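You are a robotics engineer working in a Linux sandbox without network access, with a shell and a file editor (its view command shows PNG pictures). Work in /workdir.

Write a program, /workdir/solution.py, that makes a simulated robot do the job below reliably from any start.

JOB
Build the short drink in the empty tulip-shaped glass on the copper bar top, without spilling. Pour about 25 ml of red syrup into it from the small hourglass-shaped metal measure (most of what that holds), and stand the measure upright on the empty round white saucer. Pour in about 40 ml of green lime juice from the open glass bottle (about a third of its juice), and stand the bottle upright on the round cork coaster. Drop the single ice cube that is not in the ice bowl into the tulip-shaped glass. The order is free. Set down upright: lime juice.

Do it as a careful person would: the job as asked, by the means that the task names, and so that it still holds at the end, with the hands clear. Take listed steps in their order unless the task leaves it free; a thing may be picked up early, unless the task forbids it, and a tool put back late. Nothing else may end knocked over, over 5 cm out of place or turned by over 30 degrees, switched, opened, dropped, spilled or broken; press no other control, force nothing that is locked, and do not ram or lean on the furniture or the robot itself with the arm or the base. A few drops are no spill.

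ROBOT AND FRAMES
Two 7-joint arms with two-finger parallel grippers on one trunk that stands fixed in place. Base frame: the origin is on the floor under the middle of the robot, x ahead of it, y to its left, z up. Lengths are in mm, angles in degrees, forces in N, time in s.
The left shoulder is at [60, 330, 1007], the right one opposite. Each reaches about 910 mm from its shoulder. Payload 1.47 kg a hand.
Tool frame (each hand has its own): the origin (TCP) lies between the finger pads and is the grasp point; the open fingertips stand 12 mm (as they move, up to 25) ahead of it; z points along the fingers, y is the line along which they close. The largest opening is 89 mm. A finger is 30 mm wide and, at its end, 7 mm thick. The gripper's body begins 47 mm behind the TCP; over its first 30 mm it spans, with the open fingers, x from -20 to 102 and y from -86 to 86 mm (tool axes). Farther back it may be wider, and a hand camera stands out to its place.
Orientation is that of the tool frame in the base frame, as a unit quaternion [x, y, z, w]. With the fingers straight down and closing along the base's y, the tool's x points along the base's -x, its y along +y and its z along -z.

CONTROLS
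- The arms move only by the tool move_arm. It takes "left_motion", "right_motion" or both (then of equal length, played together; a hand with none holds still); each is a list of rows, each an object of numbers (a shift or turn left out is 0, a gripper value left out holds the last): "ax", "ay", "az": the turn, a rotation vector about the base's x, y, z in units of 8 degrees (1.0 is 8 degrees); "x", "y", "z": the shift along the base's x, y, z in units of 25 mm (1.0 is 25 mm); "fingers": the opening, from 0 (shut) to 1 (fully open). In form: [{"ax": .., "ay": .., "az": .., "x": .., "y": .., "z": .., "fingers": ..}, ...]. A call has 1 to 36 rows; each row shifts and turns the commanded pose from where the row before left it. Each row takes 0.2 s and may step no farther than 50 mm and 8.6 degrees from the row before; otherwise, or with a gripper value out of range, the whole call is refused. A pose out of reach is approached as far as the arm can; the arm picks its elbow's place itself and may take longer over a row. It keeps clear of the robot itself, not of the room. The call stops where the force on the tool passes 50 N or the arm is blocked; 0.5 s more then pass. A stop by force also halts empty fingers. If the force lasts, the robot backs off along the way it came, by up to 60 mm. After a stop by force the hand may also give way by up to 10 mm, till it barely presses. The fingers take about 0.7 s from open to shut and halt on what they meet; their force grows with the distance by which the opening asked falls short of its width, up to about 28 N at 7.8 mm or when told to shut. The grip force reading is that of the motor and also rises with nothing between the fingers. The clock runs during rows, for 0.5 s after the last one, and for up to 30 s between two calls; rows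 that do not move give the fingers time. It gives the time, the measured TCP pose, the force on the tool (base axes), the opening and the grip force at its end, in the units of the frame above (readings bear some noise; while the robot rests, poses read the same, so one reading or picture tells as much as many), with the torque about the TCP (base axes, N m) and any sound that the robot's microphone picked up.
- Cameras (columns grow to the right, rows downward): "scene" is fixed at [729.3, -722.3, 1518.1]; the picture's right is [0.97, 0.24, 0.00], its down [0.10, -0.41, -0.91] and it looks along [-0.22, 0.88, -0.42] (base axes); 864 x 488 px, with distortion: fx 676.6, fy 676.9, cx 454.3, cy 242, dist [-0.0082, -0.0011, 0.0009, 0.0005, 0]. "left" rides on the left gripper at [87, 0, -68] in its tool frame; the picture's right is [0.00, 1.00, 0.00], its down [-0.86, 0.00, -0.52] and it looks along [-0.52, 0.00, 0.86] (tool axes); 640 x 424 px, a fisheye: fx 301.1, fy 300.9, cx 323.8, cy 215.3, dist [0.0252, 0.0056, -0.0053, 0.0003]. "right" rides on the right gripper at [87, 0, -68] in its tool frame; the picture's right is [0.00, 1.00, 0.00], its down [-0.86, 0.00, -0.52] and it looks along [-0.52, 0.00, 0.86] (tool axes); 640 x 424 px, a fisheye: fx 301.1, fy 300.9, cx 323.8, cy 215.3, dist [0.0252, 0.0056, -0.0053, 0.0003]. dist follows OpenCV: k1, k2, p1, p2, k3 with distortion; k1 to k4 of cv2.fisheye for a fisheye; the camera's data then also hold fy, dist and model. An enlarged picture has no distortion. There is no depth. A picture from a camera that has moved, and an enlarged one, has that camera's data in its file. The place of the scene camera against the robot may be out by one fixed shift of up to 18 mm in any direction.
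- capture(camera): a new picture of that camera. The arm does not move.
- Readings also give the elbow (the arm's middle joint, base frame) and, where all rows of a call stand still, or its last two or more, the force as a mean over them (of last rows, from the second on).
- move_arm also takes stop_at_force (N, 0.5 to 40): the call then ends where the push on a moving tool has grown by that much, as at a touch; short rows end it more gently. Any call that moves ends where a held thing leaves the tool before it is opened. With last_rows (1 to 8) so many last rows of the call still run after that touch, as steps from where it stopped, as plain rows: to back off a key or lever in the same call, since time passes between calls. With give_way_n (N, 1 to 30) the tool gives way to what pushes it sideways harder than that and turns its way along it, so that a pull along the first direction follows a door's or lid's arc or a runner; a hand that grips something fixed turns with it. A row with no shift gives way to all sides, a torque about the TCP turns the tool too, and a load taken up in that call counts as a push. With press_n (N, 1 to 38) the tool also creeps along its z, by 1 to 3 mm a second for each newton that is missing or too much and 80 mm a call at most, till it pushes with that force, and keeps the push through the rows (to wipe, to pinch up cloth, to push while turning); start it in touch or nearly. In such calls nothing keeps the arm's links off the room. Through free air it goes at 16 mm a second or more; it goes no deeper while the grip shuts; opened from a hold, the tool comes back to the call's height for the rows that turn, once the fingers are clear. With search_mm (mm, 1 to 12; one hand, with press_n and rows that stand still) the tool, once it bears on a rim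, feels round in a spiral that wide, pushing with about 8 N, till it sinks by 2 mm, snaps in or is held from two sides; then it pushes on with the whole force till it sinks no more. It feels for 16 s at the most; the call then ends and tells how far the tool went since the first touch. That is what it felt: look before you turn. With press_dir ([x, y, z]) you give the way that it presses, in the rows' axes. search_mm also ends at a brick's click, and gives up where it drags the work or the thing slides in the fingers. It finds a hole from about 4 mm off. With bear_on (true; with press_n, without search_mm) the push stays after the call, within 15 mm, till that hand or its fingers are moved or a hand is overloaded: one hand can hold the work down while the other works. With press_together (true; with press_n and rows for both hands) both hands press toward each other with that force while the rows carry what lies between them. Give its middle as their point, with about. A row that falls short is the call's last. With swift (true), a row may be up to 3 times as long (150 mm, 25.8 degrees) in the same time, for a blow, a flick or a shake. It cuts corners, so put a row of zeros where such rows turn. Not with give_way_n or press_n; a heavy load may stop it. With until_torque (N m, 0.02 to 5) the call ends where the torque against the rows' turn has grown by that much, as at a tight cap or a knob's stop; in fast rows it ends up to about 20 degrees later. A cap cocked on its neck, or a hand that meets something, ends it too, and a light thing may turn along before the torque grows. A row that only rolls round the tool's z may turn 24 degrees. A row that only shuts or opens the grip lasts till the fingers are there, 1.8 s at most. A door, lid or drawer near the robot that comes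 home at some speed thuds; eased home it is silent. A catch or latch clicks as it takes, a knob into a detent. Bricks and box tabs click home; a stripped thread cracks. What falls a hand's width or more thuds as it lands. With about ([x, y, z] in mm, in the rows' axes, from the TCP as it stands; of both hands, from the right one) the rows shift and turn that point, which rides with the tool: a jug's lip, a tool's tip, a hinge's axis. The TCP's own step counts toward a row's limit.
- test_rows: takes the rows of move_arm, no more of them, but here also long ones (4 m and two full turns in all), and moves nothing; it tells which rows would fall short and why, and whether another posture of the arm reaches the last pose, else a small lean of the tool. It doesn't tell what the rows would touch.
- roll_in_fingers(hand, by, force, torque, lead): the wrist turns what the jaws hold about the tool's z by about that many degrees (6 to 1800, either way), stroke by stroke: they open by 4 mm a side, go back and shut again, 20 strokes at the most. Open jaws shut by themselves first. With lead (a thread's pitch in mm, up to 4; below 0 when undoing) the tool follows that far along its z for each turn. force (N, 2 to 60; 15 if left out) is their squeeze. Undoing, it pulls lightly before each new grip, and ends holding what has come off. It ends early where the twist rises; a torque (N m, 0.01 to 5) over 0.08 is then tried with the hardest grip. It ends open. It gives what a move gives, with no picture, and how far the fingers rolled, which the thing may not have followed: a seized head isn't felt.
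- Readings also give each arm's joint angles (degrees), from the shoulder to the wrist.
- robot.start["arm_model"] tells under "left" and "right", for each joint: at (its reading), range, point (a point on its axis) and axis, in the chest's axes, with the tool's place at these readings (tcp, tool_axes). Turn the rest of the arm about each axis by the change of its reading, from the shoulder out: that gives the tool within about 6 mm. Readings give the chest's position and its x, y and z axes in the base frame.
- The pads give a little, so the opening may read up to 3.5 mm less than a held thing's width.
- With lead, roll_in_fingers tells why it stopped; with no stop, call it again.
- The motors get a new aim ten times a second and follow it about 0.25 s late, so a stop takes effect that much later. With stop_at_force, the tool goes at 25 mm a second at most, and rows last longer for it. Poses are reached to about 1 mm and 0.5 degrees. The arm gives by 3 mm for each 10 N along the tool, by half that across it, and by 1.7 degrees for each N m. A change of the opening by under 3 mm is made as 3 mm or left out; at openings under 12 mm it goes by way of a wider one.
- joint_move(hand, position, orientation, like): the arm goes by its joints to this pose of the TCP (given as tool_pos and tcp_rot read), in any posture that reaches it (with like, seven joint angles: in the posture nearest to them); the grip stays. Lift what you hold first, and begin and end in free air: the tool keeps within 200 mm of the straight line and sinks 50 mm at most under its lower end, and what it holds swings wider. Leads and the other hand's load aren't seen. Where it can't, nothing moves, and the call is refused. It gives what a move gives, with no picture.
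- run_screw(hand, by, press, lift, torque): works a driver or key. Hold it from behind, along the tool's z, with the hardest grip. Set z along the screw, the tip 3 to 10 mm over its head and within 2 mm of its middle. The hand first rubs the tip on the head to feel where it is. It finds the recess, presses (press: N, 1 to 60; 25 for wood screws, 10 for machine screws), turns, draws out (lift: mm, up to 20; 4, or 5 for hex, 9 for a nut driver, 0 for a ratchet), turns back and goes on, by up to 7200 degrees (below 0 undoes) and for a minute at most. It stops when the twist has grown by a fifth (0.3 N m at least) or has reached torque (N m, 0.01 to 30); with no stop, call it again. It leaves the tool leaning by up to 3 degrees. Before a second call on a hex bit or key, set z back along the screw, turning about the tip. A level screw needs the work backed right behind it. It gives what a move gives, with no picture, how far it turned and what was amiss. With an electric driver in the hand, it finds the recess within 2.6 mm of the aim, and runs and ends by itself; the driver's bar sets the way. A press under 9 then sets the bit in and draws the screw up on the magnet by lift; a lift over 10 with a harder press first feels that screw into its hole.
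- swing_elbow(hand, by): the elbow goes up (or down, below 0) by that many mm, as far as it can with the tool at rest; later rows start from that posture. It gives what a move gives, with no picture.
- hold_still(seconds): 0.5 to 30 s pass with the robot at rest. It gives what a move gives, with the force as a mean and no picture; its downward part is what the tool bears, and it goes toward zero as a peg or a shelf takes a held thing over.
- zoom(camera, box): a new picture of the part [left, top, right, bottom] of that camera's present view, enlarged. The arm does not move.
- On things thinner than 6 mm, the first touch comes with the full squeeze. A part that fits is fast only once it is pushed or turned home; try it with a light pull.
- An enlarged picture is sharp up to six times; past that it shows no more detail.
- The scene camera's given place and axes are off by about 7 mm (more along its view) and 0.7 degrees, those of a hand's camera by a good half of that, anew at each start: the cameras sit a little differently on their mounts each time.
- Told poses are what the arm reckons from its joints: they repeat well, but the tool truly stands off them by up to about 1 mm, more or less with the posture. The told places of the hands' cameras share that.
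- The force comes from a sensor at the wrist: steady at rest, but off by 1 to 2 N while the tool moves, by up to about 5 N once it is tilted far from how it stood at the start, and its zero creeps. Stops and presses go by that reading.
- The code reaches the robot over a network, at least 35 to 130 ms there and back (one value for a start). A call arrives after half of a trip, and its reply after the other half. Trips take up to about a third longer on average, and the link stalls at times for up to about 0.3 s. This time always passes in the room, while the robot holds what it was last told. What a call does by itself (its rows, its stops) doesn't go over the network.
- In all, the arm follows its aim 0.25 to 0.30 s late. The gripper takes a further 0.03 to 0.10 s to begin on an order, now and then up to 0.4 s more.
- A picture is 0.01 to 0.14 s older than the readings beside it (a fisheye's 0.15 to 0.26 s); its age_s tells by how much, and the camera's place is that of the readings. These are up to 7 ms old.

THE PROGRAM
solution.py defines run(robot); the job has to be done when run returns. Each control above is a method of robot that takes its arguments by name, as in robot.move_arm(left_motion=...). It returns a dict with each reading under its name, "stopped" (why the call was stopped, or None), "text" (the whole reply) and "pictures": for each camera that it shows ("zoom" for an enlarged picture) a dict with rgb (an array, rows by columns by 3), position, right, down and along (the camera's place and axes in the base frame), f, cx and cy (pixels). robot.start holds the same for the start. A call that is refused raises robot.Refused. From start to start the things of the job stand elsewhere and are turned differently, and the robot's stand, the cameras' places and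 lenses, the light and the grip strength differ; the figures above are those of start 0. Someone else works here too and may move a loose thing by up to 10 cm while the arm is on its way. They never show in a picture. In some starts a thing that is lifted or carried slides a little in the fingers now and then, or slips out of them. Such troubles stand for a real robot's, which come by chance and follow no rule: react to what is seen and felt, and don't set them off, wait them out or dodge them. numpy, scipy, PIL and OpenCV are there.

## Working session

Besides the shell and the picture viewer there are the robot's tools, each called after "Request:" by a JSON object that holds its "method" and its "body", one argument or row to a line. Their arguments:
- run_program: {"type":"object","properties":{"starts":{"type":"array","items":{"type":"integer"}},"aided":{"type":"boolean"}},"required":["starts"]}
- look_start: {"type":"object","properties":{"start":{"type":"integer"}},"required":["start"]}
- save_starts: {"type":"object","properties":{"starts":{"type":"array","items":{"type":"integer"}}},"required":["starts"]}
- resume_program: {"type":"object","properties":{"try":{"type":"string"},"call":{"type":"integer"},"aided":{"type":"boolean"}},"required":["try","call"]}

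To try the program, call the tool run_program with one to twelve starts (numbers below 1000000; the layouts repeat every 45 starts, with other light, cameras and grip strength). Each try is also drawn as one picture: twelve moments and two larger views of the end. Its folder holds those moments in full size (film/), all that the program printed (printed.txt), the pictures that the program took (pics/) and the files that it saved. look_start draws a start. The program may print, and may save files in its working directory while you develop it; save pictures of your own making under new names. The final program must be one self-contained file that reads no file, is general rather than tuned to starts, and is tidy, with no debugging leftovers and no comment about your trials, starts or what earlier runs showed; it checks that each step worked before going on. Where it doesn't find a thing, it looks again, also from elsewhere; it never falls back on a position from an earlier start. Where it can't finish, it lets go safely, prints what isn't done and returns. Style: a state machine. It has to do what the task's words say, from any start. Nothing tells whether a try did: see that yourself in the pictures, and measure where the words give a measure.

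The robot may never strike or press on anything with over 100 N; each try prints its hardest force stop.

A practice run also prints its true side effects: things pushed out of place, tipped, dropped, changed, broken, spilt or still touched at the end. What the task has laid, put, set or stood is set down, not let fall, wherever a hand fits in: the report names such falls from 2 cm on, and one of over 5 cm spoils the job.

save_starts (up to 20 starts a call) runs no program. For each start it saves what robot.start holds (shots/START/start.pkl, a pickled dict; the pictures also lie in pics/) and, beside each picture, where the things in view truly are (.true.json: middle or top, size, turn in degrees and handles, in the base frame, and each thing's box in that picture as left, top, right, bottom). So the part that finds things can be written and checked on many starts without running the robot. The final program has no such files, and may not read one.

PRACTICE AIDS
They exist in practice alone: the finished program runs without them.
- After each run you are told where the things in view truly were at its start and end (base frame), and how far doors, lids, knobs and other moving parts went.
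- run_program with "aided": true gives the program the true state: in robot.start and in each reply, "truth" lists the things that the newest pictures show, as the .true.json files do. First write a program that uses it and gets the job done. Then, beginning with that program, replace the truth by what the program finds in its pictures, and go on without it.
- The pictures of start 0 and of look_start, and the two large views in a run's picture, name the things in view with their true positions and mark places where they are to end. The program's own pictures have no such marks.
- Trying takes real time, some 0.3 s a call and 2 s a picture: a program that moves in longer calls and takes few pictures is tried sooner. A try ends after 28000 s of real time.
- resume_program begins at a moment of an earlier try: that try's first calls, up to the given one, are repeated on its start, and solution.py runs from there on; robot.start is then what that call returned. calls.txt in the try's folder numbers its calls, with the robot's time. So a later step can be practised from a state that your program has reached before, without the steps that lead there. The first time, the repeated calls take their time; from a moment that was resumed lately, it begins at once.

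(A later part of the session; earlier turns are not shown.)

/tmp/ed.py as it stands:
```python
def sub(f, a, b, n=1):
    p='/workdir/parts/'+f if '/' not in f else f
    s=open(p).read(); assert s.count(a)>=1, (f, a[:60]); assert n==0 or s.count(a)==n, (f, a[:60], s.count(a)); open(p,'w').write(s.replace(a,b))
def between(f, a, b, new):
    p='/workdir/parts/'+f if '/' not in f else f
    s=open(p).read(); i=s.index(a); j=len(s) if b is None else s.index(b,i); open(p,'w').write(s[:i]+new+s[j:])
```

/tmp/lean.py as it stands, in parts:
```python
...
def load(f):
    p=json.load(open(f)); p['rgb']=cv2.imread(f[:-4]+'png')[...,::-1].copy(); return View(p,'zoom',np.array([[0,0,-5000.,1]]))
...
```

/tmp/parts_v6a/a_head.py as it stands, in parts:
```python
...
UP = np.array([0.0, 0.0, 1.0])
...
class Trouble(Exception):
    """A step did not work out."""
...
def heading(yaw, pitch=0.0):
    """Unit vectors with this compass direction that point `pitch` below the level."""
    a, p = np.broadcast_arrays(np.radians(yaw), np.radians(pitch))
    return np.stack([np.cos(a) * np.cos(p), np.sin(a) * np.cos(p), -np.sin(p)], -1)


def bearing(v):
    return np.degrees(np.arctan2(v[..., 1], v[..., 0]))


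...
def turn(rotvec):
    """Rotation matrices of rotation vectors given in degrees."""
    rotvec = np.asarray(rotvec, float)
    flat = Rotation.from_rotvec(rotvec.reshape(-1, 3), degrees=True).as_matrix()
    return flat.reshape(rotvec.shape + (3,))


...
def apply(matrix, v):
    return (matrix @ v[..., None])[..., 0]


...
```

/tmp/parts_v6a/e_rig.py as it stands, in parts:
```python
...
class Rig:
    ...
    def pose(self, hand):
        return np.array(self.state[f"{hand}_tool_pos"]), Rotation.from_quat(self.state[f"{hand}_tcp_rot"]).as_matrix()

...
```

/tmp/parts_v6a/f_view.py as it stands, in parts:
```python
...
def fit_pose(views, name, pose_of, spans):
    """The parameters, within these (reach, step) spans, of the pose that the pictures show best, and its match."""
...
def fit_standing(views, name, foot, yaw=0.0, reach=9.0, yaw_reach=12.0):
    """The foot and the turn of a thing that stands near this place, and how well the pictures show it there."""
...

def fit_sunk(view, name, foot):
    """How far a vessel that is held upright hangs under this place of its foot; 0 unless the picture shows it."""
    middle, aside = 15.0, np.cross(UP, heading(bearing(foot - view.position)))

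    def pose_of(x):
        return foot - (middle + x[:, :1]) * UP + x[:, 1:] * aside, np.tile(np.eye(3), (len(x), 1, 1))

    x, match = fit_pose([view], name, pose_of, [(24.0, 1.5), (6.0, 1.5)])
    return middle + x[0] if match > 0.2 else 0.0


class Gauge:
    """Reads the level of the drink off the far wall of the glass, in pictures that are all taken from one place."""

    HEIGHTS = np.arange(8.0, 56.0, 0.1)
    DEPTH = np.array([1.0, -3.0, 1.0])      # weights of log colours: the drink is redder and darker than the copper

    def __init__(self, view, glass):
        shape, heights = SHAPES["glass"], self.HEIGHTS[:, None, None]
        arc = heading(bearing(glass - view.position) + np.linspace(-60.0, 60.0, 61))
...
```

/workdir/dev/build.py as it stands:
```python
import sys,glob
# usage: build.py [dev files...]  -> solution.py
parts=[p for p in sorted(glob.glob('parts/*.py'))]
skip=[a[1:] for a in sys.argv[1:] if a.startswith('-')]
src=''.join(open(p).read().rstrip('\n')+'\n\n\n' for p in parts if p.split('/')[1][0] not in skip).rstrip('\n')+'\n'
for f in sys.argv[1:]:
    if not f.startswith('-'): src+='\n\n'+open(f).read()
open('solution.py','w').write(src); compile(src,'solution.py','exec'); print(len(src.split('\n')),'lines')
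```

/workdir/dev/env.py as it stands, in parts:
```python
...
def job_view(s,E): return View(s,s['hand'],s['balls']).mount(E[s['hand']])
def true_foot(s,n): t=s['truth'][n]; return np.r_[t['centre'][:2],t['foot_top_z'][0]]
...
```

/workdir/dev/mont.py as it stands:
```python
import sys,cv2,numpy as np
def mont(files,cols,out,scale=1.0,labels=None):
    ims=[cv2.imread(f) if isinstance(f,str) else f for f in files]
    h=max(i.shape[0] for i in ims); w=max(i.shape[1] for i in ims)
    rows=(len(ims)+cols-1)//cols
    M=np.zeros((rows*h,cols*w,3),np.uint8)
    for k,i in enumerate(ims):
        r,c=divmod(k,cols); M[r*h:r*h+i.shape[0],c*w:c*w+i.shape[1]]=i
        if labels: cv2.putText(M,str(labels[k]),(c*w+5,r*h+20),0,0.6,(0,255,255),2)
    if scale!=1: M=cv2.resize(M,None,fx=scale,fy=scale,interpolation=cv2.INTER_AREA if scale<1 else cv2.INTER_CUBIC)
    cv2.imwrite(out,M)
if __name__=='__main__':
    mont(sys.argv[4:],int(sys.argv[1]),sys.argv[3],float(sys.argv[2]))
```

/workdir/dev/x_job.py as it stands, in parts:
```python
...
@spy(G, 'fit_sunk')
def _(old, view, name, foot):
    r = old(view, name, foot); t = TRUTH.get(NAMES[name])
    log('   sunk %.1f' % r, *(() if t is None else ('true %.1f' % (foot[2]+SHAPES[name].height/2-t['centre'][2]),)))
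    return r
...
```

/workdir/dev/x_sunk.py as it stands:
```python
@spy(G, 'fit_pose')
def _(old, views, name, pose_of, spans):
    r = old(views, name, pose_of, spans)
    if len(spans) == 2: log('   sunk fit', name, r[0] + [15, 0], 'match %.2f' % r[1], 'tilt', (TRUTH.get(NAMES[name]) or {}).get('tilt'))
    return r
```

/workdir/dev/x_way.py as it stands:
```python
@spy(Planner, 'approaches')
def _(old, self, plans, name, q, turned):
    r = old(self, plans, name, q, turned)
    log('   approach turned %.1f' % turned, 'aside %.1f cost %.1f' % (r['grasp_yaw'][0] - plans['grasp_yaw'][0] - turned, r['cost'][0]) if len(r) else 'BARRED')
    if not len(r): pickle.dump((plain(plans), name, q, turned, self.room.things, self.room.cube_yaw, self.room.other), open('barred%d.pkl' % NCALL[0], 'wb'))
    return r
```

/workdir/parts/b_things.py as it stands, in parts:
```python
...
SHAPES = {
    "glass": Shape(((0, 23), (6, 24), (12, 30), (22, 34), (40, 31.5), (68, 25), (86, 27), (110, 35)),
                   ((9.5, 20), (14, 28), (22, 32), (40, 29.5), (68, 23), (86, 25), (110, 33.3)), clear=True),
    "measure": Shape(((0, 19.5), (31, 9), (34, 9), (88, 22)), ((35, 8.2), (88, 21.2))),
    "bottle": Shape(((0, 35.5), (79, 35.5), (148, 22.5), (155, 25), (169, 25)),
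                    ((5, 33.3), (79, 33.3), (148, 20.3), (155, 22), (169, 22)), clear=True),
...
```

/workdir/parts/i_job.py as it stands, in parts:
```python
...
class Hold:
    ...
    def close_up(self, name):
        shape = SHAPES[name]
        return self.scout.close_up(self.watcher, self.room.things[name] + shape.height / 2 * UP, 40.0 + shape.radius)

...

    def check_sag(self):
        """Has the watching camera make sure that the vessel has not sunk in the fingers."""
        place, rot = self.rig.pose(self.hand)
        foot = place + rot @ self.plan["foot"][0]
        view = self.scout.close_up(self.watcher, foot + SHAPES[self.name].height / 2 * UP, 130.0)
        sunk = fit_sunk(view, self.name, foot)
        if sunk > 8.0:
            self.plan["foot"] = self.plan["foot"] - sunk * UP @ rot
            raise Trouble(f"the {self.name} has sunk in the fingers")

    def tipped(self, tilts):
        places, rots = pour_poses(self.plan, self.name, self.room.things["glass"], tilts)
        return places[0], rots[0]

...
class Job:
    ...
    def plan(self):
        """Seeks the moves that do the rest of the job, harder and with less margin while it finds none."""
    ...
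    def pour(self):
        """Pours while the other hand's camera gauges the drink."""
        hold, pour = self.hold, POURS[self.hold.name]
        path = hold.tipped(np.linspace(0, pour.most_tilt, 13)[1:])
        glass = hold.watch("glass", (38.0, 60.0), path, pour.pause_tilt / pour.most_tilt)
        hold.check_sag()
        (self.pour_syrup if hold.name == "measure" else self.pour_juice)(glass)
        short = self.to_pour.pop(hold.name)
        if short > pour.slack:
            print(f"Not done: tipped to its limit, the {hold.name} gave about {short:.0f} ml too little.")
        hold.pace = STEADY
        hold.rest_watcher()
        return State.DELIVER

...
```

```bash
cd /workdir; cat > /tmp/e60.py <<'EOF'
exec(open('/tmp/ed.py').read())
between('f_view.py','def fit_sunk(','class Gauge:','''def fit_sunk(view, name, foot, pivot, axis):
    """How far a held vessel, which may lean about this axis, hangs under this place of its foot."""
    middle, aside = 15.0, np.cross(UP, heading(bearing(foot - view.position)))

    def pose_of(x):
        rots = turn(x[:, 2:] * axis)
        return pivot + apply(rots, foot - pivot - (middle + x[:, :1]) * UP) + x[:, 1:2] * aside, rots

    x, match = fit_pose([view], name, pose_of, [(24.0, 1.5), (4.5, 1.5), (12.0, 2.0)])
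    if match < 0.15:
        raise Trouble(f"the {name} is not seen in the fingers")
    return middle + x[0]


''')
between('i_job.py','    def check_sag(self):','    def tipped(self','''    def check_sag(self, glass):
        """Has the watching camera, which has the glass at this place, make sure that the vessel has not sunk."""
        place, rot = self.rig.pose(self.hand)
        pivot = place + glass - self.room.things["glass"]
        foot = pivot + rot @ self.plan["foot"][0]
        view = self.scout.close_up(self.watcher, foot + SHAPES[self.name].height / 2 * UP, 130.0)
        sunk = fit_sunk(view, self.name, foot, pivot, rot[:, 1])
        if sunk > 8.0:
            self.plan["foot"] = self.plan["foot"] - sunk * UP @ rot
            raise Trouble(f"the {self.name} has sunk in the fingers")

''')
sub('i_job.py','hold.check_sag()','hold.check_sag(glass)')
sub('/workdir/dev/x_job.py','''def _(old, view, name, foot):
    r = old(view, name, foot);''','''def _(old, view, name, foot, *a):
    r = old(view, name, foot, *a);''')
sub('/workdir/dev/x_sunk.py',"if len(spans) == 2:","if spans[0][0] == 24.0:")
sub('/workdir/dev/x_sunk.py',"[15, 0]","[15, 0, 0]")
EOF
python3 /tmp/e60.py; cat parts/h_scout.py; cat parts/e_rig.py
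```

```text
# ---------------------------------------------------------------- looking about

def hidden_share(eyes, targets, room, balls):
    """For each eye, the share of the targets that the things in the room or these balls hide from it."""
    rays, offsets = unit(eyes[:, None] - targets), balls[:, :3] - targets[:, None]
    ahead = np.maximum(np.einsum("eti,tbi->etb", rays, offsets), 0)
    by_balls = (offsets ** 2).sum(-1) - ahead ** 2 < (balls[:, 3] + 6.0) ** 2
    by_things = room.distance(targets[:, None] + np.arange(15.0, 450.0, 12.0)[:, None] * rays[:, :, None]) < 7.0
    return (by_balls.any(-1) | by_things.any(-1)).mean(1)


class Scout:
    """Takes the hand cameras about, high over the bar top, and takes their pictures."""

    # Where the camera surveys the bar top from, and where it rests: x, y on the hand's own side, z, and its pitch.
    EYES = ((340, 530, 1420, 88), (345, 290, 1420, 88), (310, 70, 1370, 72), (450, 170, 1370, 78),
            (600, 60, 1370, 84), (740, 160, 1370, 90), (590, 280, 1370, 84), (730, 400, 1370, 90),
            (610, 520, 1370, 84), (460, 380, 1370, 80), (440, 620, 1370, 80))
    REST = (500, 660, 1480)

    def __init__(self, rig):
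        self.rig, self.errors, self.rests = rig, {}, {}
        heights = np.outer(Room.GRID[0] > TABLE_FRONT, np.full(len(Room.GRID[1]), TALLEST))
        self.sky = Room(Room.field_of(heights), {})     # what is free whatever stands on the bar top

    def view(self, hand, picture):
        balls = np.concatenate([self.rig.balls(side) for side in HANDS])
        return View(picture, hand, balls).mount(self.errors.get(hand, np.zeros(6)))

    def capture(self, hand):
        self.rig.wait(0.5)      # pictures are older than the readings, so the arm has to be at rest
        return self.view(hand, self.rig.call("capture", camera=hand)["pictures"][hand])

    def close_up(self, hand, point, reach):
        """An enlarged picture of what lies within reach of a point."""
        lens, (place, rot) = self.rig.robot.start["pictures"][hand], self.rig.pose(hand)
        local = CAMERA_AXES @ ((point - place) @ rot - CAMERA_AT)
        middle = lens["f"] * np.arccos(unit(local)[2]) * unit(local[:2]) + [lens["cx"], lens["cy"]]
        half = lens["f"] * reach / np.linalg.norm(local)
        box = np.clip(np.r_[middle - half, middle + half], 0, np.tile(lens["rgb"].shape[1::-1], 2))
        return self.view(hand, self.rig.call("zoom", camera=hand, box=box.tolist())["pictures"]["zoom"])

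    def aim(self, hand, eye, yaw, pitch, scatter=1.0):
        """Takes the camera to about this place and direction; tells whether it got there."""
        rig, room = self.rig, replace(self.sky, other=self.rig.outline(OTHER[hand]))
        off = rig.rng.normal(0, 1, (300, 6)) * rig.rng.uniform(0, 1, (300, 1))
        eye = eye + rig.rng.normal(0, 30.0 * (scatter - 1), 3) * [1, 1, 0]
        plans = camera_postures(rig.arms[hand], room, rig.joints(hand), eye + off[:, :3] * [25, 25, 15],
                                yaw + off[:, 3] * 20, pitch + off[:, 4] * 6, off[:, 5] * 8, 0.3 * (off ** 2).sum(1))
        return self.take_first(hand, plans, room)

    def take_first(self, hand, plans, room):
        """Takes the arm to the first of these postures that has a way to it; tells whether one had."""
        for i in range(min(len(plans), 3)):
            try:
                self.rig.travel(hand, plans["q"][i], room)
                return True
            except NoWay:
                continue
        return False

    def survey(self, scatter):
        """Pictures of the whole bar top, from places that scatter so much; both hands end at rest."""
        sides = {"left": np.array([1.0, 1.0, 1.0]), "right": np.array([1.0, -1.0, 1.0])}
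        inmost_last = sorted(HANDS, key=lambda hand: -(self.rig.pose(hand)[0] * sides[hand])[1])
        views = [self.capture(hand) for hand in HANDS]
        for hands, eyes in ((inmost_last, self.EYES[:1]), (HANDS, self.EYES[1:])):
            for hand in hands:
                for *eye, pitch in eyes:
                    eye = sides[hand] * eye
                    if self.aim(hand, eye, 0.6 * bearing(eye - self.rig.arms[hand].shoulder), pitch, scatter):
                        views.append(self.capture(hand))
                if len(eyes) > 1:
                    self.aim(hand, sides[hand] * self.REST, 35.0 * sides[hand][1], 65.0)
                    views.append(self.capture(hand))
                    self.rests[hand] = self.rig.joints(hand)
        self.errors = self.errors or mount_errors(views)
        return [view.mount(self.errors[view.camera]) for view in views]

    def rest(self, hand, room):
        if hand in self.rests:
            self.rig.travel(hand, self.rests[hand], room)

    def watch(self, hand, targets, room, balls, outlines):
        """Takes the camera to where neither the room nor these balls hide the targets.

        The arm stays clear of these outlines of the other one, the first of which is how that stands now.
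        The view is kept flat, as from higher up the rim of the glass would cover the level of the drink.
        """
        rig, count = self.rig, 1200
        yaw, pitch, away = (rig.rng.uniform(*span, count) for span in ((-150, 150), (24, 44), (400, 850)))
        eyes = targets.mean(0) - away[:, None] * heading(yaw, pitch)
        cost = away / 150.0 + np.maximum(pitch - 35.0, 0) / 3.0 + 25.0 * hidden_share(eyes, targets, room, balls)
        off = rig.rng.uniform(-1, 1, (3, count))
        well_clear = replace(self.sky, other=outlines + [0, 0, 0, 25.0])
        plans = camera_postures(rig.arms[hand], well_clear, rig.joints(hand), eyes,
                                yaw + 22.0 * off[0], pitch + 8.0 + 12.0 * off[1], 10.0 * off[2], cost)
        if not self.take_first(hand, plans, replace(self.sky, other=outlines[0])):
            raise Trouble(f"the {hand} hand finds no place to watch from")
        rig.wait(1.0)
# ---------------------------------------------------------------- moving the robot

PLUMB = np.radians(8.0)     # joint moves do not stop where the upper arm is more upright than this
CAMERA_AT = np.array([87.0, 0.0, -68.0])
CAMERA_DIP = 31.0       # the hand camera looks this much below the fingers
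CAMERA_AXES = np.array([[0.0, 1.0, 0.0], [-0.857, 0.0, -0.515], [-0.515, 0.0, 0.857]])    # right, down, along


@dataclass(frozen=True)
class Pace:
    """Limits of a move; a degree of turn counts for `lever` mm."""
    speed: float
    acceleration: float
    lever: float


BRISK, STEADY = Pace(200.0, 600.0, 6.0), Pace(130.0, 150.0, 5.0)
CAREFUL, GENTLE, BRIMFUL = Pace(70.0, 250.0, 4.0), Pace(30.0, 40.0, 4.0), Pace(30.0, 12.0, 5.0)


def joint_route(arm, room, start, goal, opening, barred):
    """Postures that lead from start to goal by free, straight joint moves, wide of the barred ones."""
    ends = room.spare(arm, np.array([start, goal]), opening)
    least = min(ends.min() - 1.0, 0.0)

    def price(a, b, steps=24):
        a, b = np.broadcast_arrays(a, b)
        postures = a[:, None] + np.linspace(0, 1, steps)[:, None] * (b - a)[:, None]
        spare = room.spare(arm, postures, opening)
        for q in barred:
            wide = 0.8 * min(np.linalg.norm(q - start), np.linalg.norm(q - goal), 0.7)
            spare[np.linalg.norm(postures - q, axis=-1) < wide] = -np.inf
        length = np.linalg.norm((b - a) * [1.5, 1.5, 1.0, 1.0, 0.5, 0.6, 0.3], axis=1)
        tightness = np.exp(-np.maximum(spare, -50.0) / 15.0).mean(1)
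        return np.where(spare.min(1) > least, length * (1 + 6.0 * tightness) + 0.1, np.inf)

    for spread in (0.3, 0.5, 0.8):
        share = arm.rng.choice([0.0, 0.25, 0.5, 0.75, 1.0], (500, 1))
        vias = start + share * (goal - start) + arm.rng.normal(0, spread, (500, 7)) * arm.rng.uniform(0.2, 1, (500, 1))
        vias = np.clip(vias, arm.low + 0.15, arm.high - 0.15)
        vias = np.r_[[start, goal], vias[(room.spare(arm, vias, opening) > 20.0) & (arm.cramp(vias) < 0.5)][:200]]
        out, home = price(start, vias), price(vias, goal)
        out[0] = home[1] = 0.0
        apart = np.linalg.norm(vias[:, None] - vias, axis=-1)
        first, last = np.unravel_index(np.argsort((out[:, None] + apart + home).ravel())[:300], apart.shape)
        total = out[first] + np.where(first == last, 0.0, price(vias[first], vias[last])) + home[last]
        for i in np.argsort(total)[:10]:
            route = np.array([start, vias[first[i]], vias[last[i]], goal])
            if np.isfinite(total[i]) and np.isfinite(price(route[:-1], route[1:], 160)).all():
                return route
    return None


class Rig:
    """The robot with its latest readings, and moves that are smooth and checked."""

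    ROW_TIME, MOST_ROWS = 0.2, 36
    JOINT_STEP = np.radians([30.0, 30.0, 30.0, 30.0, 40.0, 40.0, 60.0])

    def __init__(self, robot):
        self.robot, self.state, self.rng = robot, dict(robot.start), np.random.default_rng(0)
        chest = np.array(robot.start["chest position"])
        self.arms = {hand: Arm(robot.start["arm_model"][hand], chest, self.rng) for hand in HANDS}

    def call(self, control, **arguments):
        try:
            reply = getattr(self.robot, control)(**arguments)
        except self.robot.Refused as refusal:
            raise Trouble(f"{control} was refused: {refusal}")
        self.state.update(reply)
        return reply

    def pose(self, hand):
        return np.array(self.state[f"{hand}_tool_pos"]), Rotation.from_quat(self.state[f"{hand}_tcp_rot"]).as_matrix()

    def joints(self, hand):
        return np.radians(self.state[f"{hand}_joint angles"])

    def opening(self, hand):
        return self.state[f"{hand}_grip_width"]

    def outline(self, hand):
        return self.arms[hand].outline(self.joints(hand))

    def balls(self, hand):
        """Balls (x, y, z, radius) that cover the arm and its hand as they are now."""
        centres, radii, _, _ = self.arms[hand].body(self.joints(hand), self.opening(hand))
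        place, rot = self.pose(hand)
        centres[len(Arm.LINKS):] = place + hand_balls(self.opening(hand))[0] @ rot.T
        return np.c_[centres, radii + 2.0]

    def wait(self, seconds):
        self.call("hold_still", seconds=seconds)

    def play(self, hand, places, rots, **options):
        """One row to each of these tool poses; tells why the call stopped, if it did."""
        place, rot = self.pose(hand)
        shifts = np.diff(np.r_[[place], places], axis=0) / 25.0
        turns = turn_between(np.r_[[rot], rots[:-1]], rots) / 8.0
        rows = [dict(zip(("x", "y", "z", "ax", "ay", "az"), row)) for row in np.c_[shifts, turns].tolist()]
        return self.call("move_arm", **{f"{hand}_motion": rows}, **options)["stopped"]

    def glide(self, hand, places, rots, pace):
        """Moves through these tool poses, easing in at the start and out at the end."""
        place, rot = self.pose(hand)
        places, rots = np.r_[[place], places], np.r_[[rot], rots]
        shifts, turns = np.diff(places, axis=0), turn_between(rots[:-1], rots[1:])
        marks = np.r_[0, np.cumsum(np.sqrt((shifts ** 2 + (pace.lever * turns) ** 2).sum(1)) + 1e-6)]
        if marks[-1] < 2.0:
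            return
        parts = int(marks[-1] * 1.5 / pace.speed / (self.ROW_TIME * self.MOST_ROWS)) + 1
        length = marks[-1] / parts
        seconds = max(1.5 * length / pace.speed, np.sqrt(6.0 * length / pace.acceleration))
        s = np.linspace(0, 1, int(np.clip(np.ceil(seconds / self.ROW_TIME), 1, self.MOST_ROWS)) + 1)[1:]
        for part in range(parts):
            at = np.interp((part + s * s * (3 - 2 * s)) * length, marks, np.arange(len(marks)))
            leg = np.minimum(at.astype(int), len(shifts) - 1)
            share = (at - leg)[:, None]
            path = places[leg] + share * shifts[leg], turn(share * turns[leg]) @ rots[leg]
            stopped = self.play(hand, *path)
            place, rot = self.pose(hand)
            short, askew = np.linalg.norm(place - path[0][-1]), np.linalg.norm(turn_between(rot, path[1][-1]))
            if stopped or short > 5.0 or askew > 3.0:
                raise Trouble(f"the {hand} arm did not get through: {stopped or 'out of reach'}")

    def shift(self, hand, by, pace):
        place, rot = self.pose(hand)
        self.glide(hand, [place + by], [rot], pace)

    def lower(self, hand, place, rot):
        """Lowers the tool toward this pose, or a little past it, till what it holds bears on something."""
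        for _ in range(12):
            start = self.pose(hand)[0][2] - place[2]
            heights = np.arange(start - 1.5, -8.0, -1.5)[:self.MOST_ROWS, None]
            if not len(heights):
                break
            touched = self.play(hand, place + heights * UP, np.tile(rot, (len(heights), 1, 1)), stop_at_force=3.0)
            end = self.pose(hand)[0][2] - place[2]
            if touched and min(end, start - end) < 3.0:     # an early touch counts once it is felt twice
                return
        raise Trouble("nothing bears the thing that is set down")

    def fingers(self, hand, *openings):
        """Takes the fingers through these openings, one to a row."""
        rows = [{"fingers": float(np.clip(opening / MAX_OPENING, 0, 1))} for opening in openings]
        self.call("move_arm", **{f"{hand}_motion": rows})

    def travel(self, hand, goal, room):
        """Takes the empty hand to a posture, by short joint moves along a free route."""
        arm, barred = self.arms[hand], []
        if np.abs(goal - self.joints(hand)).max() < 0.01:
            return
        for _ in range(6):
            route = joint_route(arm, room, self.joints(hand), goal, self.opening(hand), barred)
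            if route is None:
                break
            stops = []
            for a, b in zip(route, route[1:]):
                steps = int(np.ceil(np.abs((b - a) / self.JOINT_STEP).max()))
                between = np.linspace(a, b, steps + 1)[1:-1]
                stops += [*between[np.abs(between[:, 1]) > PLUMB], b][:steps]
            for q in stops:
                off = self.joint_step(hand, q)
                if off > 45.0 and not (np.isfinite(off) and q is stops[-1]):
                    barred.append((q + self.joints(hand)) / 2 if q is stops[-1] else q)
                    break
            else:
                return
        raise NoWay(f"no free way for the {hand} arm")

    def joint_step(self, hand, q):
        """One joint move; tells how far the arm ends from the posture that was asked for."""
        arm = self.arms[hand]
        points, _, place, rot = arm.forward(q)
        try:
            stopped = self.call("joint_move", hand=hand, position=place.tolist(), like=np.degrees(q).tolist(),
                                orientation=Rotation.from_matrix(rot).as_quat().tolist())["stopped"]
        except Trouble:
            return np.inf
        if stopped:
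            raise Trouble(f"the {hand} arm was stopped: {stopped}")
        reached = self.joints(hand)
        return max(np.linalg.norm(arm.forward(reached)[0] - points, axis=1).max(), 60.0 * np.abs(reached - q).max())


def camera_postures(arm, room, q, eyes, gaze_yaw, gaze_pitch, roll, cost):
    """Free postures, the best first, that put the hand's camera at one of these places and directions."""
    rot = turn(roll[:, None] * heading(gaze_yaw, gaze_pitch)) @ tool_axes(gaze_yaw, gaze_pitch - CAMERA_DIP)
    place = eyes - rot @ CAMERA_AT
    plans, planner = Batch(cost=cost, eye=eyes, opening=np.full(len(cost), MAX_OPENING)), Planner(arm, room)
    plans = Batch.join([planner.postures(plans, place, rot, room, near) for near in (None, q)])
    if len(plans):
        plans = plans.take((arm.cramp(plans["q"]) < 0.5) & (plans["q"][:, 5] > np.radians(20.0)))
    if len(plans):
        play = np.minimum(plans["q"] - arm.low, arm.high - plans["q"]).min(1)
        spare = room.spare(arm, plans["q"], MAX_OPENING)
        travel = np.linalg.norm(plans["q"] - q, axis=1)
        plans["cost"] += travel + np.exp((0.2 - play) / 0.15) + 3.0 * np.exp(-spare / 20.0)
    return plans.best(5)
```

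```bash
cd /workdir; grep -v "^ *[0-9]* #[0-9]* t[0-9.]* *\(find\|confirm\)" runs/089_start171/log.txt | cut -c1-190 | tail -50
```

```text
 342 #124 t214.2    level 0.0 -> 20.2, poured 25.2 ml
 347 #128 t220.8 DELIVER measure left width 25.6
 352 #131 t229.7 STAND measure left width 25.6
 355 #132 t232.6    refused joint_move was refused: it found no way there; nothing moved
 355 #132 t232.6    step right to [-42.6  30.8  10.5  58.6  78.5 110.2 -96.9] got [-26.9  18.7  -7.6  61.9  55.   88.9 -65.9] off inf
 359 #136 t238.2    watch right away 818 elev 31 from -107 hidden 0.25
 368 #140 t249.7    lowered [0.6 0.3 2.9]
 375 #146 t259.1 TAKE
 383 #155 t271.6    approach turned 0.0 aside 0.0 cost 0.4
 387 #158 t278.7 BRING bottle left width 69.2
 395 #160 t286.0 POUR bottle left width 68.4
 402 #165 t294.0    watch right away 598 elev 29 from -130 hidden 0.00
 405 #167 t294.0    sunk fit bottle [19.8 -2. ] match 0.18 tilt 5
 405 #167 t294.0    sunk 0.0 true 24.4
 431 #173 t307.1    level 20.0 -> 20.0, poured 0.0 ml
 444 #177 t314.6    level 20.0 -> 20.0, poured 0.0 ml
 462 #181 t322.4    level 20.0 -> 20.0, poured 0.0 ml
 487 #185 t330.5    level 20.0 -> 20.0, poured 0.0 ml
 512 #189 t339.0    level 20.0 -> 20.0, poured 0.0 ml
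 533 #193 t347.5    level 20.0 -> 20.0, poured 0.0 ml
 553 #197 t356.4    level 20.0 -> 20.0, poured 0.0 ml
 572 #201 t365.6    level 20.0 -> 20.0, poured 0.0 ml
 576 #201 t370.2    MOVED tulip glass [539.0, 1.0, 995.0] [540.0, -23.0, 995.0]
 584 #207 t377.0 DELIVER bottle left width 68.4
 590 #207 t381.0    MOVED tulip glass [540.0, -23.0, 995.0] [537.0, -21.0, 995.0]
 592 #209 t383.8   TROUBLE the left arm did not get through: out of reach
 592 #209 t383.8 RECOVER bottle left width 68.0
 597 #212 t389.3   TROUBLE the left arm did not get through: out of reach
 597 #212 t389.3 RECOVER bottle left width 68.0
 609 #218 t401.6    MOVED tulip glass [537.0, -21.0, 995.0] [534.0, -22.0, 995.0]
 613 #221 t406.8   TROUBLE the left arm did not get through: out of reach
 613 #221 t406.8 RECOVER bottle left width 68.0
 618 #225 t412.0    lowered [ 0.1 -0.9 25.2]
 627 #234 t427.4 SURVEY
 736 #323 t519.2 PLAN
 748 #323 t519.2    plan cR>S w26 p74 c7.8 | bR>S w71 p13 c3.4
 748 #323 t519.2 TAKE
 764 #330 t558.2    approach turned -4.3 aside -0.0 cost 3.3
 768 #334 t567.8 DELIVER cube right width 26.0
 773 #337 t575.4 DROP cube right width 26.0
 778 #341 t582.9    step left to [  71.4  -31.5 -101.2   84.9   55.7   97.7  -87.2] got [-16.6  18.6 -48.6  82.5  95.3 131.4 -94.5] off 184
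 779 #342 t584.5    watch left away 723 elev 34 from 95 hidden 0.00
 786 #349 t591.5    top changed 0.66, pale before 0.00 after 0.49
 792 #357 t604.5 TAKE
 798 #364 t614.6    approach turned 0.0 aside 0.0 cost 0.3
 802 #367 t621.4 DELIVER bottle right width 68.4
 809 #370 t628.3 STAND bottle right width 68.4
 819 #378 t639.9    watch left away 543 elev 30 from 140 hidden 0.62
 831 #388 t653.3    lowered [ 0.3 -0.3 25.7]
 838 #395 t665.2 END {} set()
```

```bash
cd /workdir; export OMP_NUM_THREADS=1 OPENBLAS_NUM_THREADS=1; cat > /tmp/q42.py <<'EOF'
exec(open('/workdir/dev/env.py').read())
for run,s,g,E in pickle.load(open('/tmp/sag.pkl','rb')):
    name,hand,pl=s['hold']; place,rot=s['poses'][hand]; foot=place+rot@pl['foot']; t=s['truth'][name]
    gl=true_foot(s,'glass'); seen=fit_standing([job_view(g,E)],'glass',gl,reach=18.)[0]; off=seen-gl
    view=job_view(s,E); t0=time.time()
    r=fit_sunk(view,name,foot+off,place+off,rot[:,1])
    print(run,name[0],'true %5.1f got %5.1f  %.2fs'%(foot[2]+SHAPES[name].height/2-t['centre'][2],r,time.time()-t0))
EOF
python3 /tmp/q42.py; python3 dev/build.py dev/x_job.py dev/x_way.py dev/x_sunk.py
```

```text
070_start164 b true   0.3 got   0.1  0.08s
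071_start166 b true   0.1 got  -0.5  0.09s
071_start167 b true  -0.5 got   0.0  0.08s
071_start168 b true   1.4 got   6.0  0.09s
071_start169 b true  -0.4 got  -0.6  0.09s
071_start170 b true  -0.4 got  -1.9  0.09s
071_start171 b true   0.1 got  -2.0  0.09s
071_start172 b true  -0.1 got  -0.6  0.10s
087_start208 b true   0.5 got  -3.0  0.10s
087_start211 b true  -0.4 got   0.0  0.08s
088_start178 b true  -0.6 got  -1.5  0.10s
088_start208 b true   0.5 got  -1.2  0.10s
088_start210 b true   1.4 got   0.6  0.09s
088_start212 b true  -0.6 got  -0.4  0.10s
089_start119 m true  -0.2 got   1.3  0.07s
089_start119 b true   0.0 got   1.9  0.11s
089_start168 m true   3.0 got   2.7  0.06s
089_start168 b true  -0.6 got  -0.6  0.10s
089_start171 m true   2.8 got   3.1  0.06s
089_start171 b true  24.4 got  21.6  0.10s
089_start195 m true   0.4 got   0.1  0.06s
089_start195 b true   0.2 got   0.1  0.10s
089_start210 m true   2.0 got   1.9  0.05s
089_start210 b true  -0.9 got  -0.5  0.12s
2123 lines
```

Request:
{"method": "run_program", "body": {
  "starts": [171,210,185],
  "aided": true
}}

```text
start 171: the program ran to its end; ended at 442 s after 249 calls; force stops 0; side effects: none; picture: runs/090_start171/film.png
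truly, at the start (base frame, mm): spirit measure middle [581.0, 326.0, 984.0], turned 64.0 degrees; tulip glass middle [539.0, 1.0, 995.0], turned 3.0 degrees; saucer middle [808.0, 184.0, 950.0], turned -3.0 degrees; lime juice bottle middle [429.0, 68.0, 1025.0], turned -30.0 degrees; coaster middle [562.0, 189.0, 943.0], turned -90.0 degrees; ice cube middle [482.0, -65.0, 952.0], turned 155.0 degrees; mint sprig middle [438.0, 390.0, 1106.0], turned 64.0 degrees; long mocktail middle [438.0, 390.0, 1018.0], turned 90.0 degrees; bottle cap middle [406.0, 516.0, 1106.0], turned 100.0 degrees; nozzle cap middle [489.0, 486.0, 1113.0], turned 90.0 degrees; nozzle cap middle [525.0, -288.0, 1113.0], turned 90.0 degrees; juice cup middle [472.0, -182.0, 975.0], turned 90.0 degrees; glass bottle middle [406.0, 516.0, 1025.0], turned 100.0 degrees; tea syrup bottle middle [489.0, 486.0, 1021.0], turned 90.0 degrees; hibiscus syrup bottle middle [525.0, -288.0, 1021.0], turned 90.0 degrees; tin lid middle [666.0, -156.0, 1085.0], turned 118.0 degrees
truly, at the end (base frame, mm): spirit measure middle [808.0, 185.0, 990.0], turned 48.0 degrees; tulip glass middle [539.0, 1.0, 995.0], turned 3.0 degrees; saucer middle [808.0, 184.0, 950.0], turned -3.0 degrees; lime juice bottle middle [563.0, 191.0, 1030.0], turned -32.0 degrees; coaster middle [562.0, 189.0, 943.0], turned -90.0 degrees; ice cube middle [536.0, 0.0, 972.0], turned 178.0 degrees; bottle cap middle [406.0, 516.0, 1106.0], turned 100.0 degrees; nozzle cap middle [489.0, 486.0, 1113.0], turned 90.0 degrees; tea carafe middle [460.0, -660.0, 1065.0], turned 90.0 degrees; tin lid middle [627.0, 485.0, 1085.0], turned 59.0 degrees; steel straw middle [435.0, -780.0, 1043.0], turned 108.0 degrees; steel straw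 middle [440.0, -788.0, 1043.0], turned -38.0 degrees; steel straw middle [415.0, -810.0, 1044.0], turned -144.0 degrees; mint sprig middle [438.0, 390.0, 1106.0], turned 64.0 degrees; shaker top middle [450.0, -535.0, 1004.0], turned 90.0 degrees; highball glass middle [630.0, -635.0, 1018.0], turned 90.0 degrees

start 210: the program ran to its end; ended at 418 s after 233 calls; force stops 0; side effects: none; picture: runs/090_start210/film.png
truly, at the start (base frame, mm): spirit measure middle [426.0, 130.0, 984.0], turned -171.0 degrees; tulip glass middle [526.0, 117.0, 995.0], turned -86.0 degrees; saucer middle [720.0, 226.0, 950.0], turned -99.0 degrees; lime juice bottle middle [469.0, 219.0, 1025.0], turned -14.0 degrees; coaster middle [867.0, -33.0, 943.0], turned -70.0 degrees; ice cube middle [415.0, -105.0, 952.0], turned -44.0 degrees; mint sprig middle [438.0, 390.0, 1106.0], turned 64.0 degrees; long mocktail middle [438.0, 390.0, 1018.0], turned 90.0 degrees; nozzle cap middle [525.0, -288.0, 1113.0], turned 90.0 degrees; juice cup middle [472.0, -182.0, 975.0], turned 90.0 degrees; bottle cap middle [406.0, 516.0, 1106.0], turned 100.0 degrees; nozzle cap middle [489.0, 486.0, 1113.0], turned 90.0 degrees; hibiscus syrup bottle middle [525.0, -288.0, 1021.0], turned 90.0 degrees; tin lid middle [666.0, -156.0, 1085.0], turned 118.0 degrees; cocktail strainer middle [418.0, -271.0, 947.0], turned 90.0 degrees; tea syrup bottle middle [489.0, 486.0, 1021.0], turned 90.0 degrees
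truly, at the end (base frame, mm): spirit measure middle [720.0, 222.0, 990.0], turned -155.0 degrees; tulip glass middle [526.0, 117.0, 995.0], turned -86.0 degrees; saucer middle [720.0, 226.0, 950.0], turned -99.0 degrees; lime juice bottle middle [869.0, -35.0, 1030.0], turned -53.0 degrees; coaster middle [867.0, -33.0, 943.0], turned -70.0 degrees; ice cube middle [531.0, 117.0, 972.0], turned -44.0 degrees; bottle cap middle [406.0, 516.0, 1106.0], turned 100.0 degrees; nozzle cap middle [489.0, 486.0, 1113.0], turned 90.0 degrees; tea carafe middle [460.0, -660.0, 1065.0], turned 90.0 degrees; tin lid middle [627.0, 485.0, 1085.0], turned 59.0 degrees; steel straw middle [435.0, -780.0, 1043.0], turned 108.0 degrees; mint sprig middle [438.0, 390.0, 1106.0], turned 64.0 degrees; shaker top middle [450.0, -535.0, 1004.0], turned 90.0 degrees; highball glass middle [630.0, -635.0, 1018.0], turned 90.0 degrees; tea syrup bottle middle [489.0, 486.0, 1021.0], turned 90.0 degrees; glass bottle middle [406.0, 516.0, 1025.0], turned 100.0 degrees
truly, parts that move: tea cupboard drawer slides from 0 (shut) to 475 (open) mm: 0 at the start, 0 to 0 on the way, 0 at the end

start 185: the program ran to its end; ended at 464 s after 250 calls; force stops 0; side effects: none; picture: runs/090_start185/film.png
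truly, at the start (base frame, mm): spirit measure middle [620.0, -82.0, 984.0], turned -73.0 degrees; tulip glass middle [391.0, -484.0, 995.0], turned 21.0 degrees; saucer middle [874.0, -120.0, 950.0], turned -37.0 degrees; lime juice bottle middle [455.0, -184.0, 1025.0], turned 141.0 degrees; coaster middle [679.0, -237.0, 943.0], turned 176.0 degrees; ice cube middle [527.0, -478.0, 952.0], turned -72.0 degrees; bottle cap middle [406.0, 116.0, 1106.0], turned 100.0 degrees; lime middle [495.0, 241.0, 968.0], turned 93.0 degrees; nozzle cap middle [489.0, 86.0, 1113.0], turned 90.0 degrees; glass bottle middle [406.0, 116.0, 1025.0], turned 100.0 degrees; garnish plate middle [531.0, 242.0, 951.0], turned 91.0 degrees; mint sprig middle [438.0, -10.0, 1106.0], turned 64.0 degrees; tea syrup bottle middle [489.0, 86.0, 1021.0], turned 90.0 degrees; ginger slice middle [583.0, 214.0, 947.0], turned 33.0 degrees; ginger slice middle [612.0, 241.0, 947.0], turned 66.0 degrees
truly, at the end (base frame, mm): spirit measure middle [865.0, -129.0, 990.0], turned -147.0 degrees; tulip glass middle [391.0, -484.0, 995.0], turned 21.0 degrees; saucer middle [874.0, -120.0, 950.0], turned -37.0 degrees; lime juice bottle middle [680.0, -238.0, 1030.0], turned 65.0 degrees; coaster middle [679.0, -237.0, 943.0], turned 176.0 degrees; nozzle cap middle [525.0, -688.0, 1113.0], turned 90.0 degrees; tin lid middle [666.0, -556.0, 1085.0], turned 118.0 degrees; hibiscus syrup bottle middle [525.0, -688.0, 1021.0], turned 90.0 degrees; shaker tin middle [515.0, -820.0, 1027.0], turned 90.0 degrees; juice cup middle [472.0, -582.0, 975.0], turned 90.0 degrees; tea tin middle [666.0, -556.0, 1015.0], turned 118.0 degrees; cocktail strainer middle [418.0, -671.0, 947.0], turned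 90.0 degrees; cardamom jar middle [665.0, -775.0, 1000.0], turned 90.0 degrees
```

```bash
cd /workdir; for s in 171 210 185; do echo == $s; grep -E "sunk|TROUBLE|level|MOVED|plan|lowered|END|RECOVER" runs/090_start$s/log.txt | cut -c1-170; done
```

```text
== 171
 165 #94 t98.0    plan mLP>S w27 p20 c8.7 | bLP>S w71 p19 c5.4 | cR>S w26 p46 c4.9
 239 #116 t199.8    sunk fit measure [-0.1  1.9 -1.1] match 0.44 tilt 0
 239 #116 t199.8    sunk -0.1 true 0.0
 253 #123 t212.1    level 0.0 -> 20.0, poured 24.6 ml
 273 #139 t243.9    lowered [-0.1 -0.1  0.9]
 302 #166 t289.7    sunk fit bottle [-2.8  0.3  0.4] match 0.27 tilt 0
 302 #166 t289.7    sunk -2.8 true 0.7
 321 #172 t302.8    level 19.8 -> 19.8, poured 0.0 ml
 333 #176 t310.3    level 19.8 -> 19.8, poured 0.0 ml
 358 #180 t318.1    level 19.8 -> 27.5, poured 24.1 ml
 381 #184 t326.2    level 27.5 -> 29.6, poured 32.1 ml
 398 #188 t334.5    level 29.6 -> 33.5, poured 42.0 ml
 426 #204 t369.9    lowered [0.2 0.5 0.1]
 468 #249 t442.1 END {} set()
== 210
 165 #95 t102.8    plan mLP>S w27 p18 c6.8 | bLP>S w71 p12 c7.4 | cL>S w26 p58 c3.8
 215 #113 t181.5    sunk fit measure [ 3.5 -0.4 -4.8] match 0.42 tilt 3
 215 #113 t181.5    sunk 3.5 true 3.3
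 230 #120 t193.9    level 0.0 -> 20.2, poured 25.2 ml
 251 #135 t228.7    lowered [0.3 0.  4.3]
 278 #159 t268.9    sunk fit bottle [-1.1 -1.1  0.2] match 0.30 tilt 0
 278 #159 t268.9    sunk -1.1 true 0.5
 293 #165 t282.5    level 19.9 -> 19.9, poured 0.0 ml
 305 #169 t290.1    level 19.9 -> 21.5, poured 4.9 ml
 327 #173 t298.2    level 21.5 -> 27.0, poured 22.3 ml
 346 #177 t306.2    level 27.0 -> 30.5, poured 32.9 ml
 366 #181 t314.5    level 30.5 -> 33.6, poured 42.0 ml
 398 #196 t352.9    lowered [ 0.1 -0.1 -0.1]
 434 #233 t417.7 END {} set()
== 185
 167 #97 t105.1    plan mRP>S w27 p34 c9.9 | bRP>S w71 p10 c6.0 | cR>S w26 p50 c4.2
 245 #117 t203.0    sunk fit measure [ 0.2 -1.4 -6.4] match 0.29 tilt 7
 245 #117 t203.0    sunk 0.2 true 1.8
 261 #124 t216.3    level 0.0 -> 22.5, poured 32.5 ml
 286 #142 t256.8    lowered [-0.1  0.1  4.3]
 314 #165 t301.3    sunk fit bottle [-1.4 -0.5 -0.7] match 0.35 tilt 0
 314 #165 t301.3    sunk -1.4 true -0.1
 330 #171 t314.9    level 22.1 -> 22.1, poured 0.0 ml
 353 #175 t322.8    level 22.1 -> 23.7, poured 5.1 ml
 377 #179 t330.9    level 23.7 -> 28.3, poured 19.4 ml
 399 #183 t339.4    level 28.3 -> 32.7, poured 32.5 ml
 420 #187 t347.9    level 32.7 -> 35.7, poured 41.2 ml
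 457 #208 t392.3    lowered [ 0.1 -0.   0.1]
 499 #250 t464.0 END {} set()
```

```bash
cd /workdir; diff /tmp/parts_v4 dev/parts_v5_cautious | head -90; grep -h -E "level 0.0 ->" runs/08[0-9]*/log.txt runs/09*/log.txt runs/07[0-2]*/log.txt | awk '{print $(NF-1)}' | sort -n | tr '\n' ' '
```

```text
diff /tmp/parts_v4/e_rig.py dev/parts_v5_cautious/e_rig.py
103,104c103,104
<     def glide(self, hand, places, rots, pace):
<         """Moves through these tool poses, easing in at the start and out at the end."""
---
>     def glide(self, hand, places, rots, pace, halt=None):
>         """Moves through these tool poses, easing in and out; gives False if `halt`, asked before each call, ends it."""
110c110
<             return
---
>             return True
115a116,117
>             if halt and halt():
>                 return False
124a127
>         return True
diff /tmp/parts_v4/f_view.py dev/parts_v5_cautious/f_view.py
148a149,158
> def line_reader(view, spots, directions, grain):
>     """A function that tells how strongly the picture shows the lines through these spots, moved to places nearby."""
>     run = view.project(spots + 0.1 * directions) - view.project(spots)
>     twice = 2 * np.arctan2(-run[:, 1], run[:, 0])
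>     shrink = min(1.0, grain * np.linalg.norm(spots.mean(0) - view.position) / view.focal[0])
>     edges = cv2.resize(edge_field(cv2.resize(view.logs, None, fx=shrink, fy=shrink, interpolation=cv2.INTER_AREA)),
>                        view.rgb.shape[1::-1])
>     return lambda places: (view.sample(edges, places) * np.c_[np.cos(twice), np.sin(twice)]).sum(-1)
> 
> 
153,159c163
<     spots = foot + points @ rot.T
<     run = view.project(spots + 0.1 * directions @ rot.T) - view.project(spots)
<     twice = 2 * np.arctan2(-run[:, 1], run[:, 0])
<     shrink = min(1.0, GRAIN * np.linalg.norm(spots.mean(0) - view.position) / view.focal[0])
<     edges = cv2.resize(edge_field(cv2.resize(view.logs, None, fx=shrink, fy=shrink, interpolation=cv2.INTER_AREA)),
<                        view.clear.shape[::-1])
<     seen = view.shows(spots[None])[0]
---
>     seen = view.shows(foot + points[None] @ rot.T)[0]
162,163c166,167
<     found = view.sample(edges, feet[:, None] + points[seen] @ np.swapaxes(rots, 1, 2))
<     return (found[..., 0] * np.cos(twice[seen]) + found[..., 1] * np.sin(twice[seen])).mean(1), seen.mean()
---
>     strengths = line_reader(view, foot + points @ rot.T, directions @ rot.T, GRAIN)
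>     return strengths(feet[:, None] + points @ np.swapaxes(rots, 1, 2))[:, seen].mean(1), seen.mean()
201a206,225
> 
> 
> def fit_rim(view, middle, frame, play, swing):
>     """How far the rim of the held measure lies off this middle: ahead, aside and up in this frame; None if unseen.
> 
>     It lies within `play` of that height, and leans by `swing` degrees for each mm ahead.
>     The outermost edge counts, as the syrup glints just within it.
>     """
>     radius, outward = SHAPES["measure"].rim, heading(np.arange(0.0, 360.0, 4.0))
>     strengths = line_reader(view, middle + radius * outward @ frame.T, np.cross(UP, outward) @ frame.T, 3 * GRAIN)
> 
>     def misfit(offsets):
>         spokes = outward @ np.swapaxes(frame @ turn(swing * offsets.T[:, :1] * [0.0, 1.0, 0.0]), 1, 2)
>         middles = middle + offsets.T[:, None] @ frame.T
>         on_rim, *beyond = (strengths(middles + (radius + out) * spokes) for out in (0.0, 0.8, 1.6))
>         return (np.maximum(beyond, 0).mean(0) - on_rim).mean(1)
> 
>     fit = optimize.differential_evolution(misfit, [(-6, 12), (-6, 6), (-play, play)], strategy="rand1bin", maxiter=50,
>                                           popsize=60, polish=False, seed=0, vectorized=True, updating="deferred")
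>     return fit.x if fit.fun < -0.2 else None
diff /tmp/parts_v4/i_job.py dev/parts_v5_cautious/i_job.py
2a3,33
> class Seat:
>     """How the measure sits in a hand that holds it by the waist, as that hand's own camera shows its rim."""
> 
>     SINK = 1.25     # mm that it has settled for each mm that the fingers have closed further
>     SWING = 1.1     # degrees that it leans, at the least, for each mm that its rim has come ahead
> 
>     def __init__(self, scout, hand, plan):
>         self.scout, self.hand, self.width = scout, hand, scout.rig.opening(hand)
>         self.grip = self.taken = {"pitch": plan["pitch"], "foot": plan["foot"]}
>         self.axes, self.rim = tool_axes(0.0, plan["pitch"][0]), SHAPES["measure"].height * UP
>         self.first = self.see_rim(self.rim, 5.0, 0.0)
> 
>     def see_rim(self, near, play, swing):
>         """How far the rim lies off a place that is given from the foot of the measure as it was taken."""
>         place, rot = self.scout.rig.pose(self.hand)
>         middle = place + rot @ (self.taken["foot"][0] + near @ self.axes)
>         return fit_rim(self.scout.close_up(self.hand, middle, 40.0), middle, rot @ self.axes.T, play, swing)
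> 
>     def leans_anew(self):
>         """Whether the measure has come to lean beyond the grip last noted; it cannot before it has settled."""
>         sunk = self.SINK * (self.width - self.scout.rig.opening(self.hand))
>         if self.first is None or sunk < 1.0:
>             return False
due due due due due due due due due 22.5 22.8 22.8 23.1 23.4 24.0 24.3 24.3 24.6 24.6 24.6 24.6 24.6 24.9 24.9 25.2 25.2 25.2 25.9 27.4 28.3 30.9 32.5 116.2 
```

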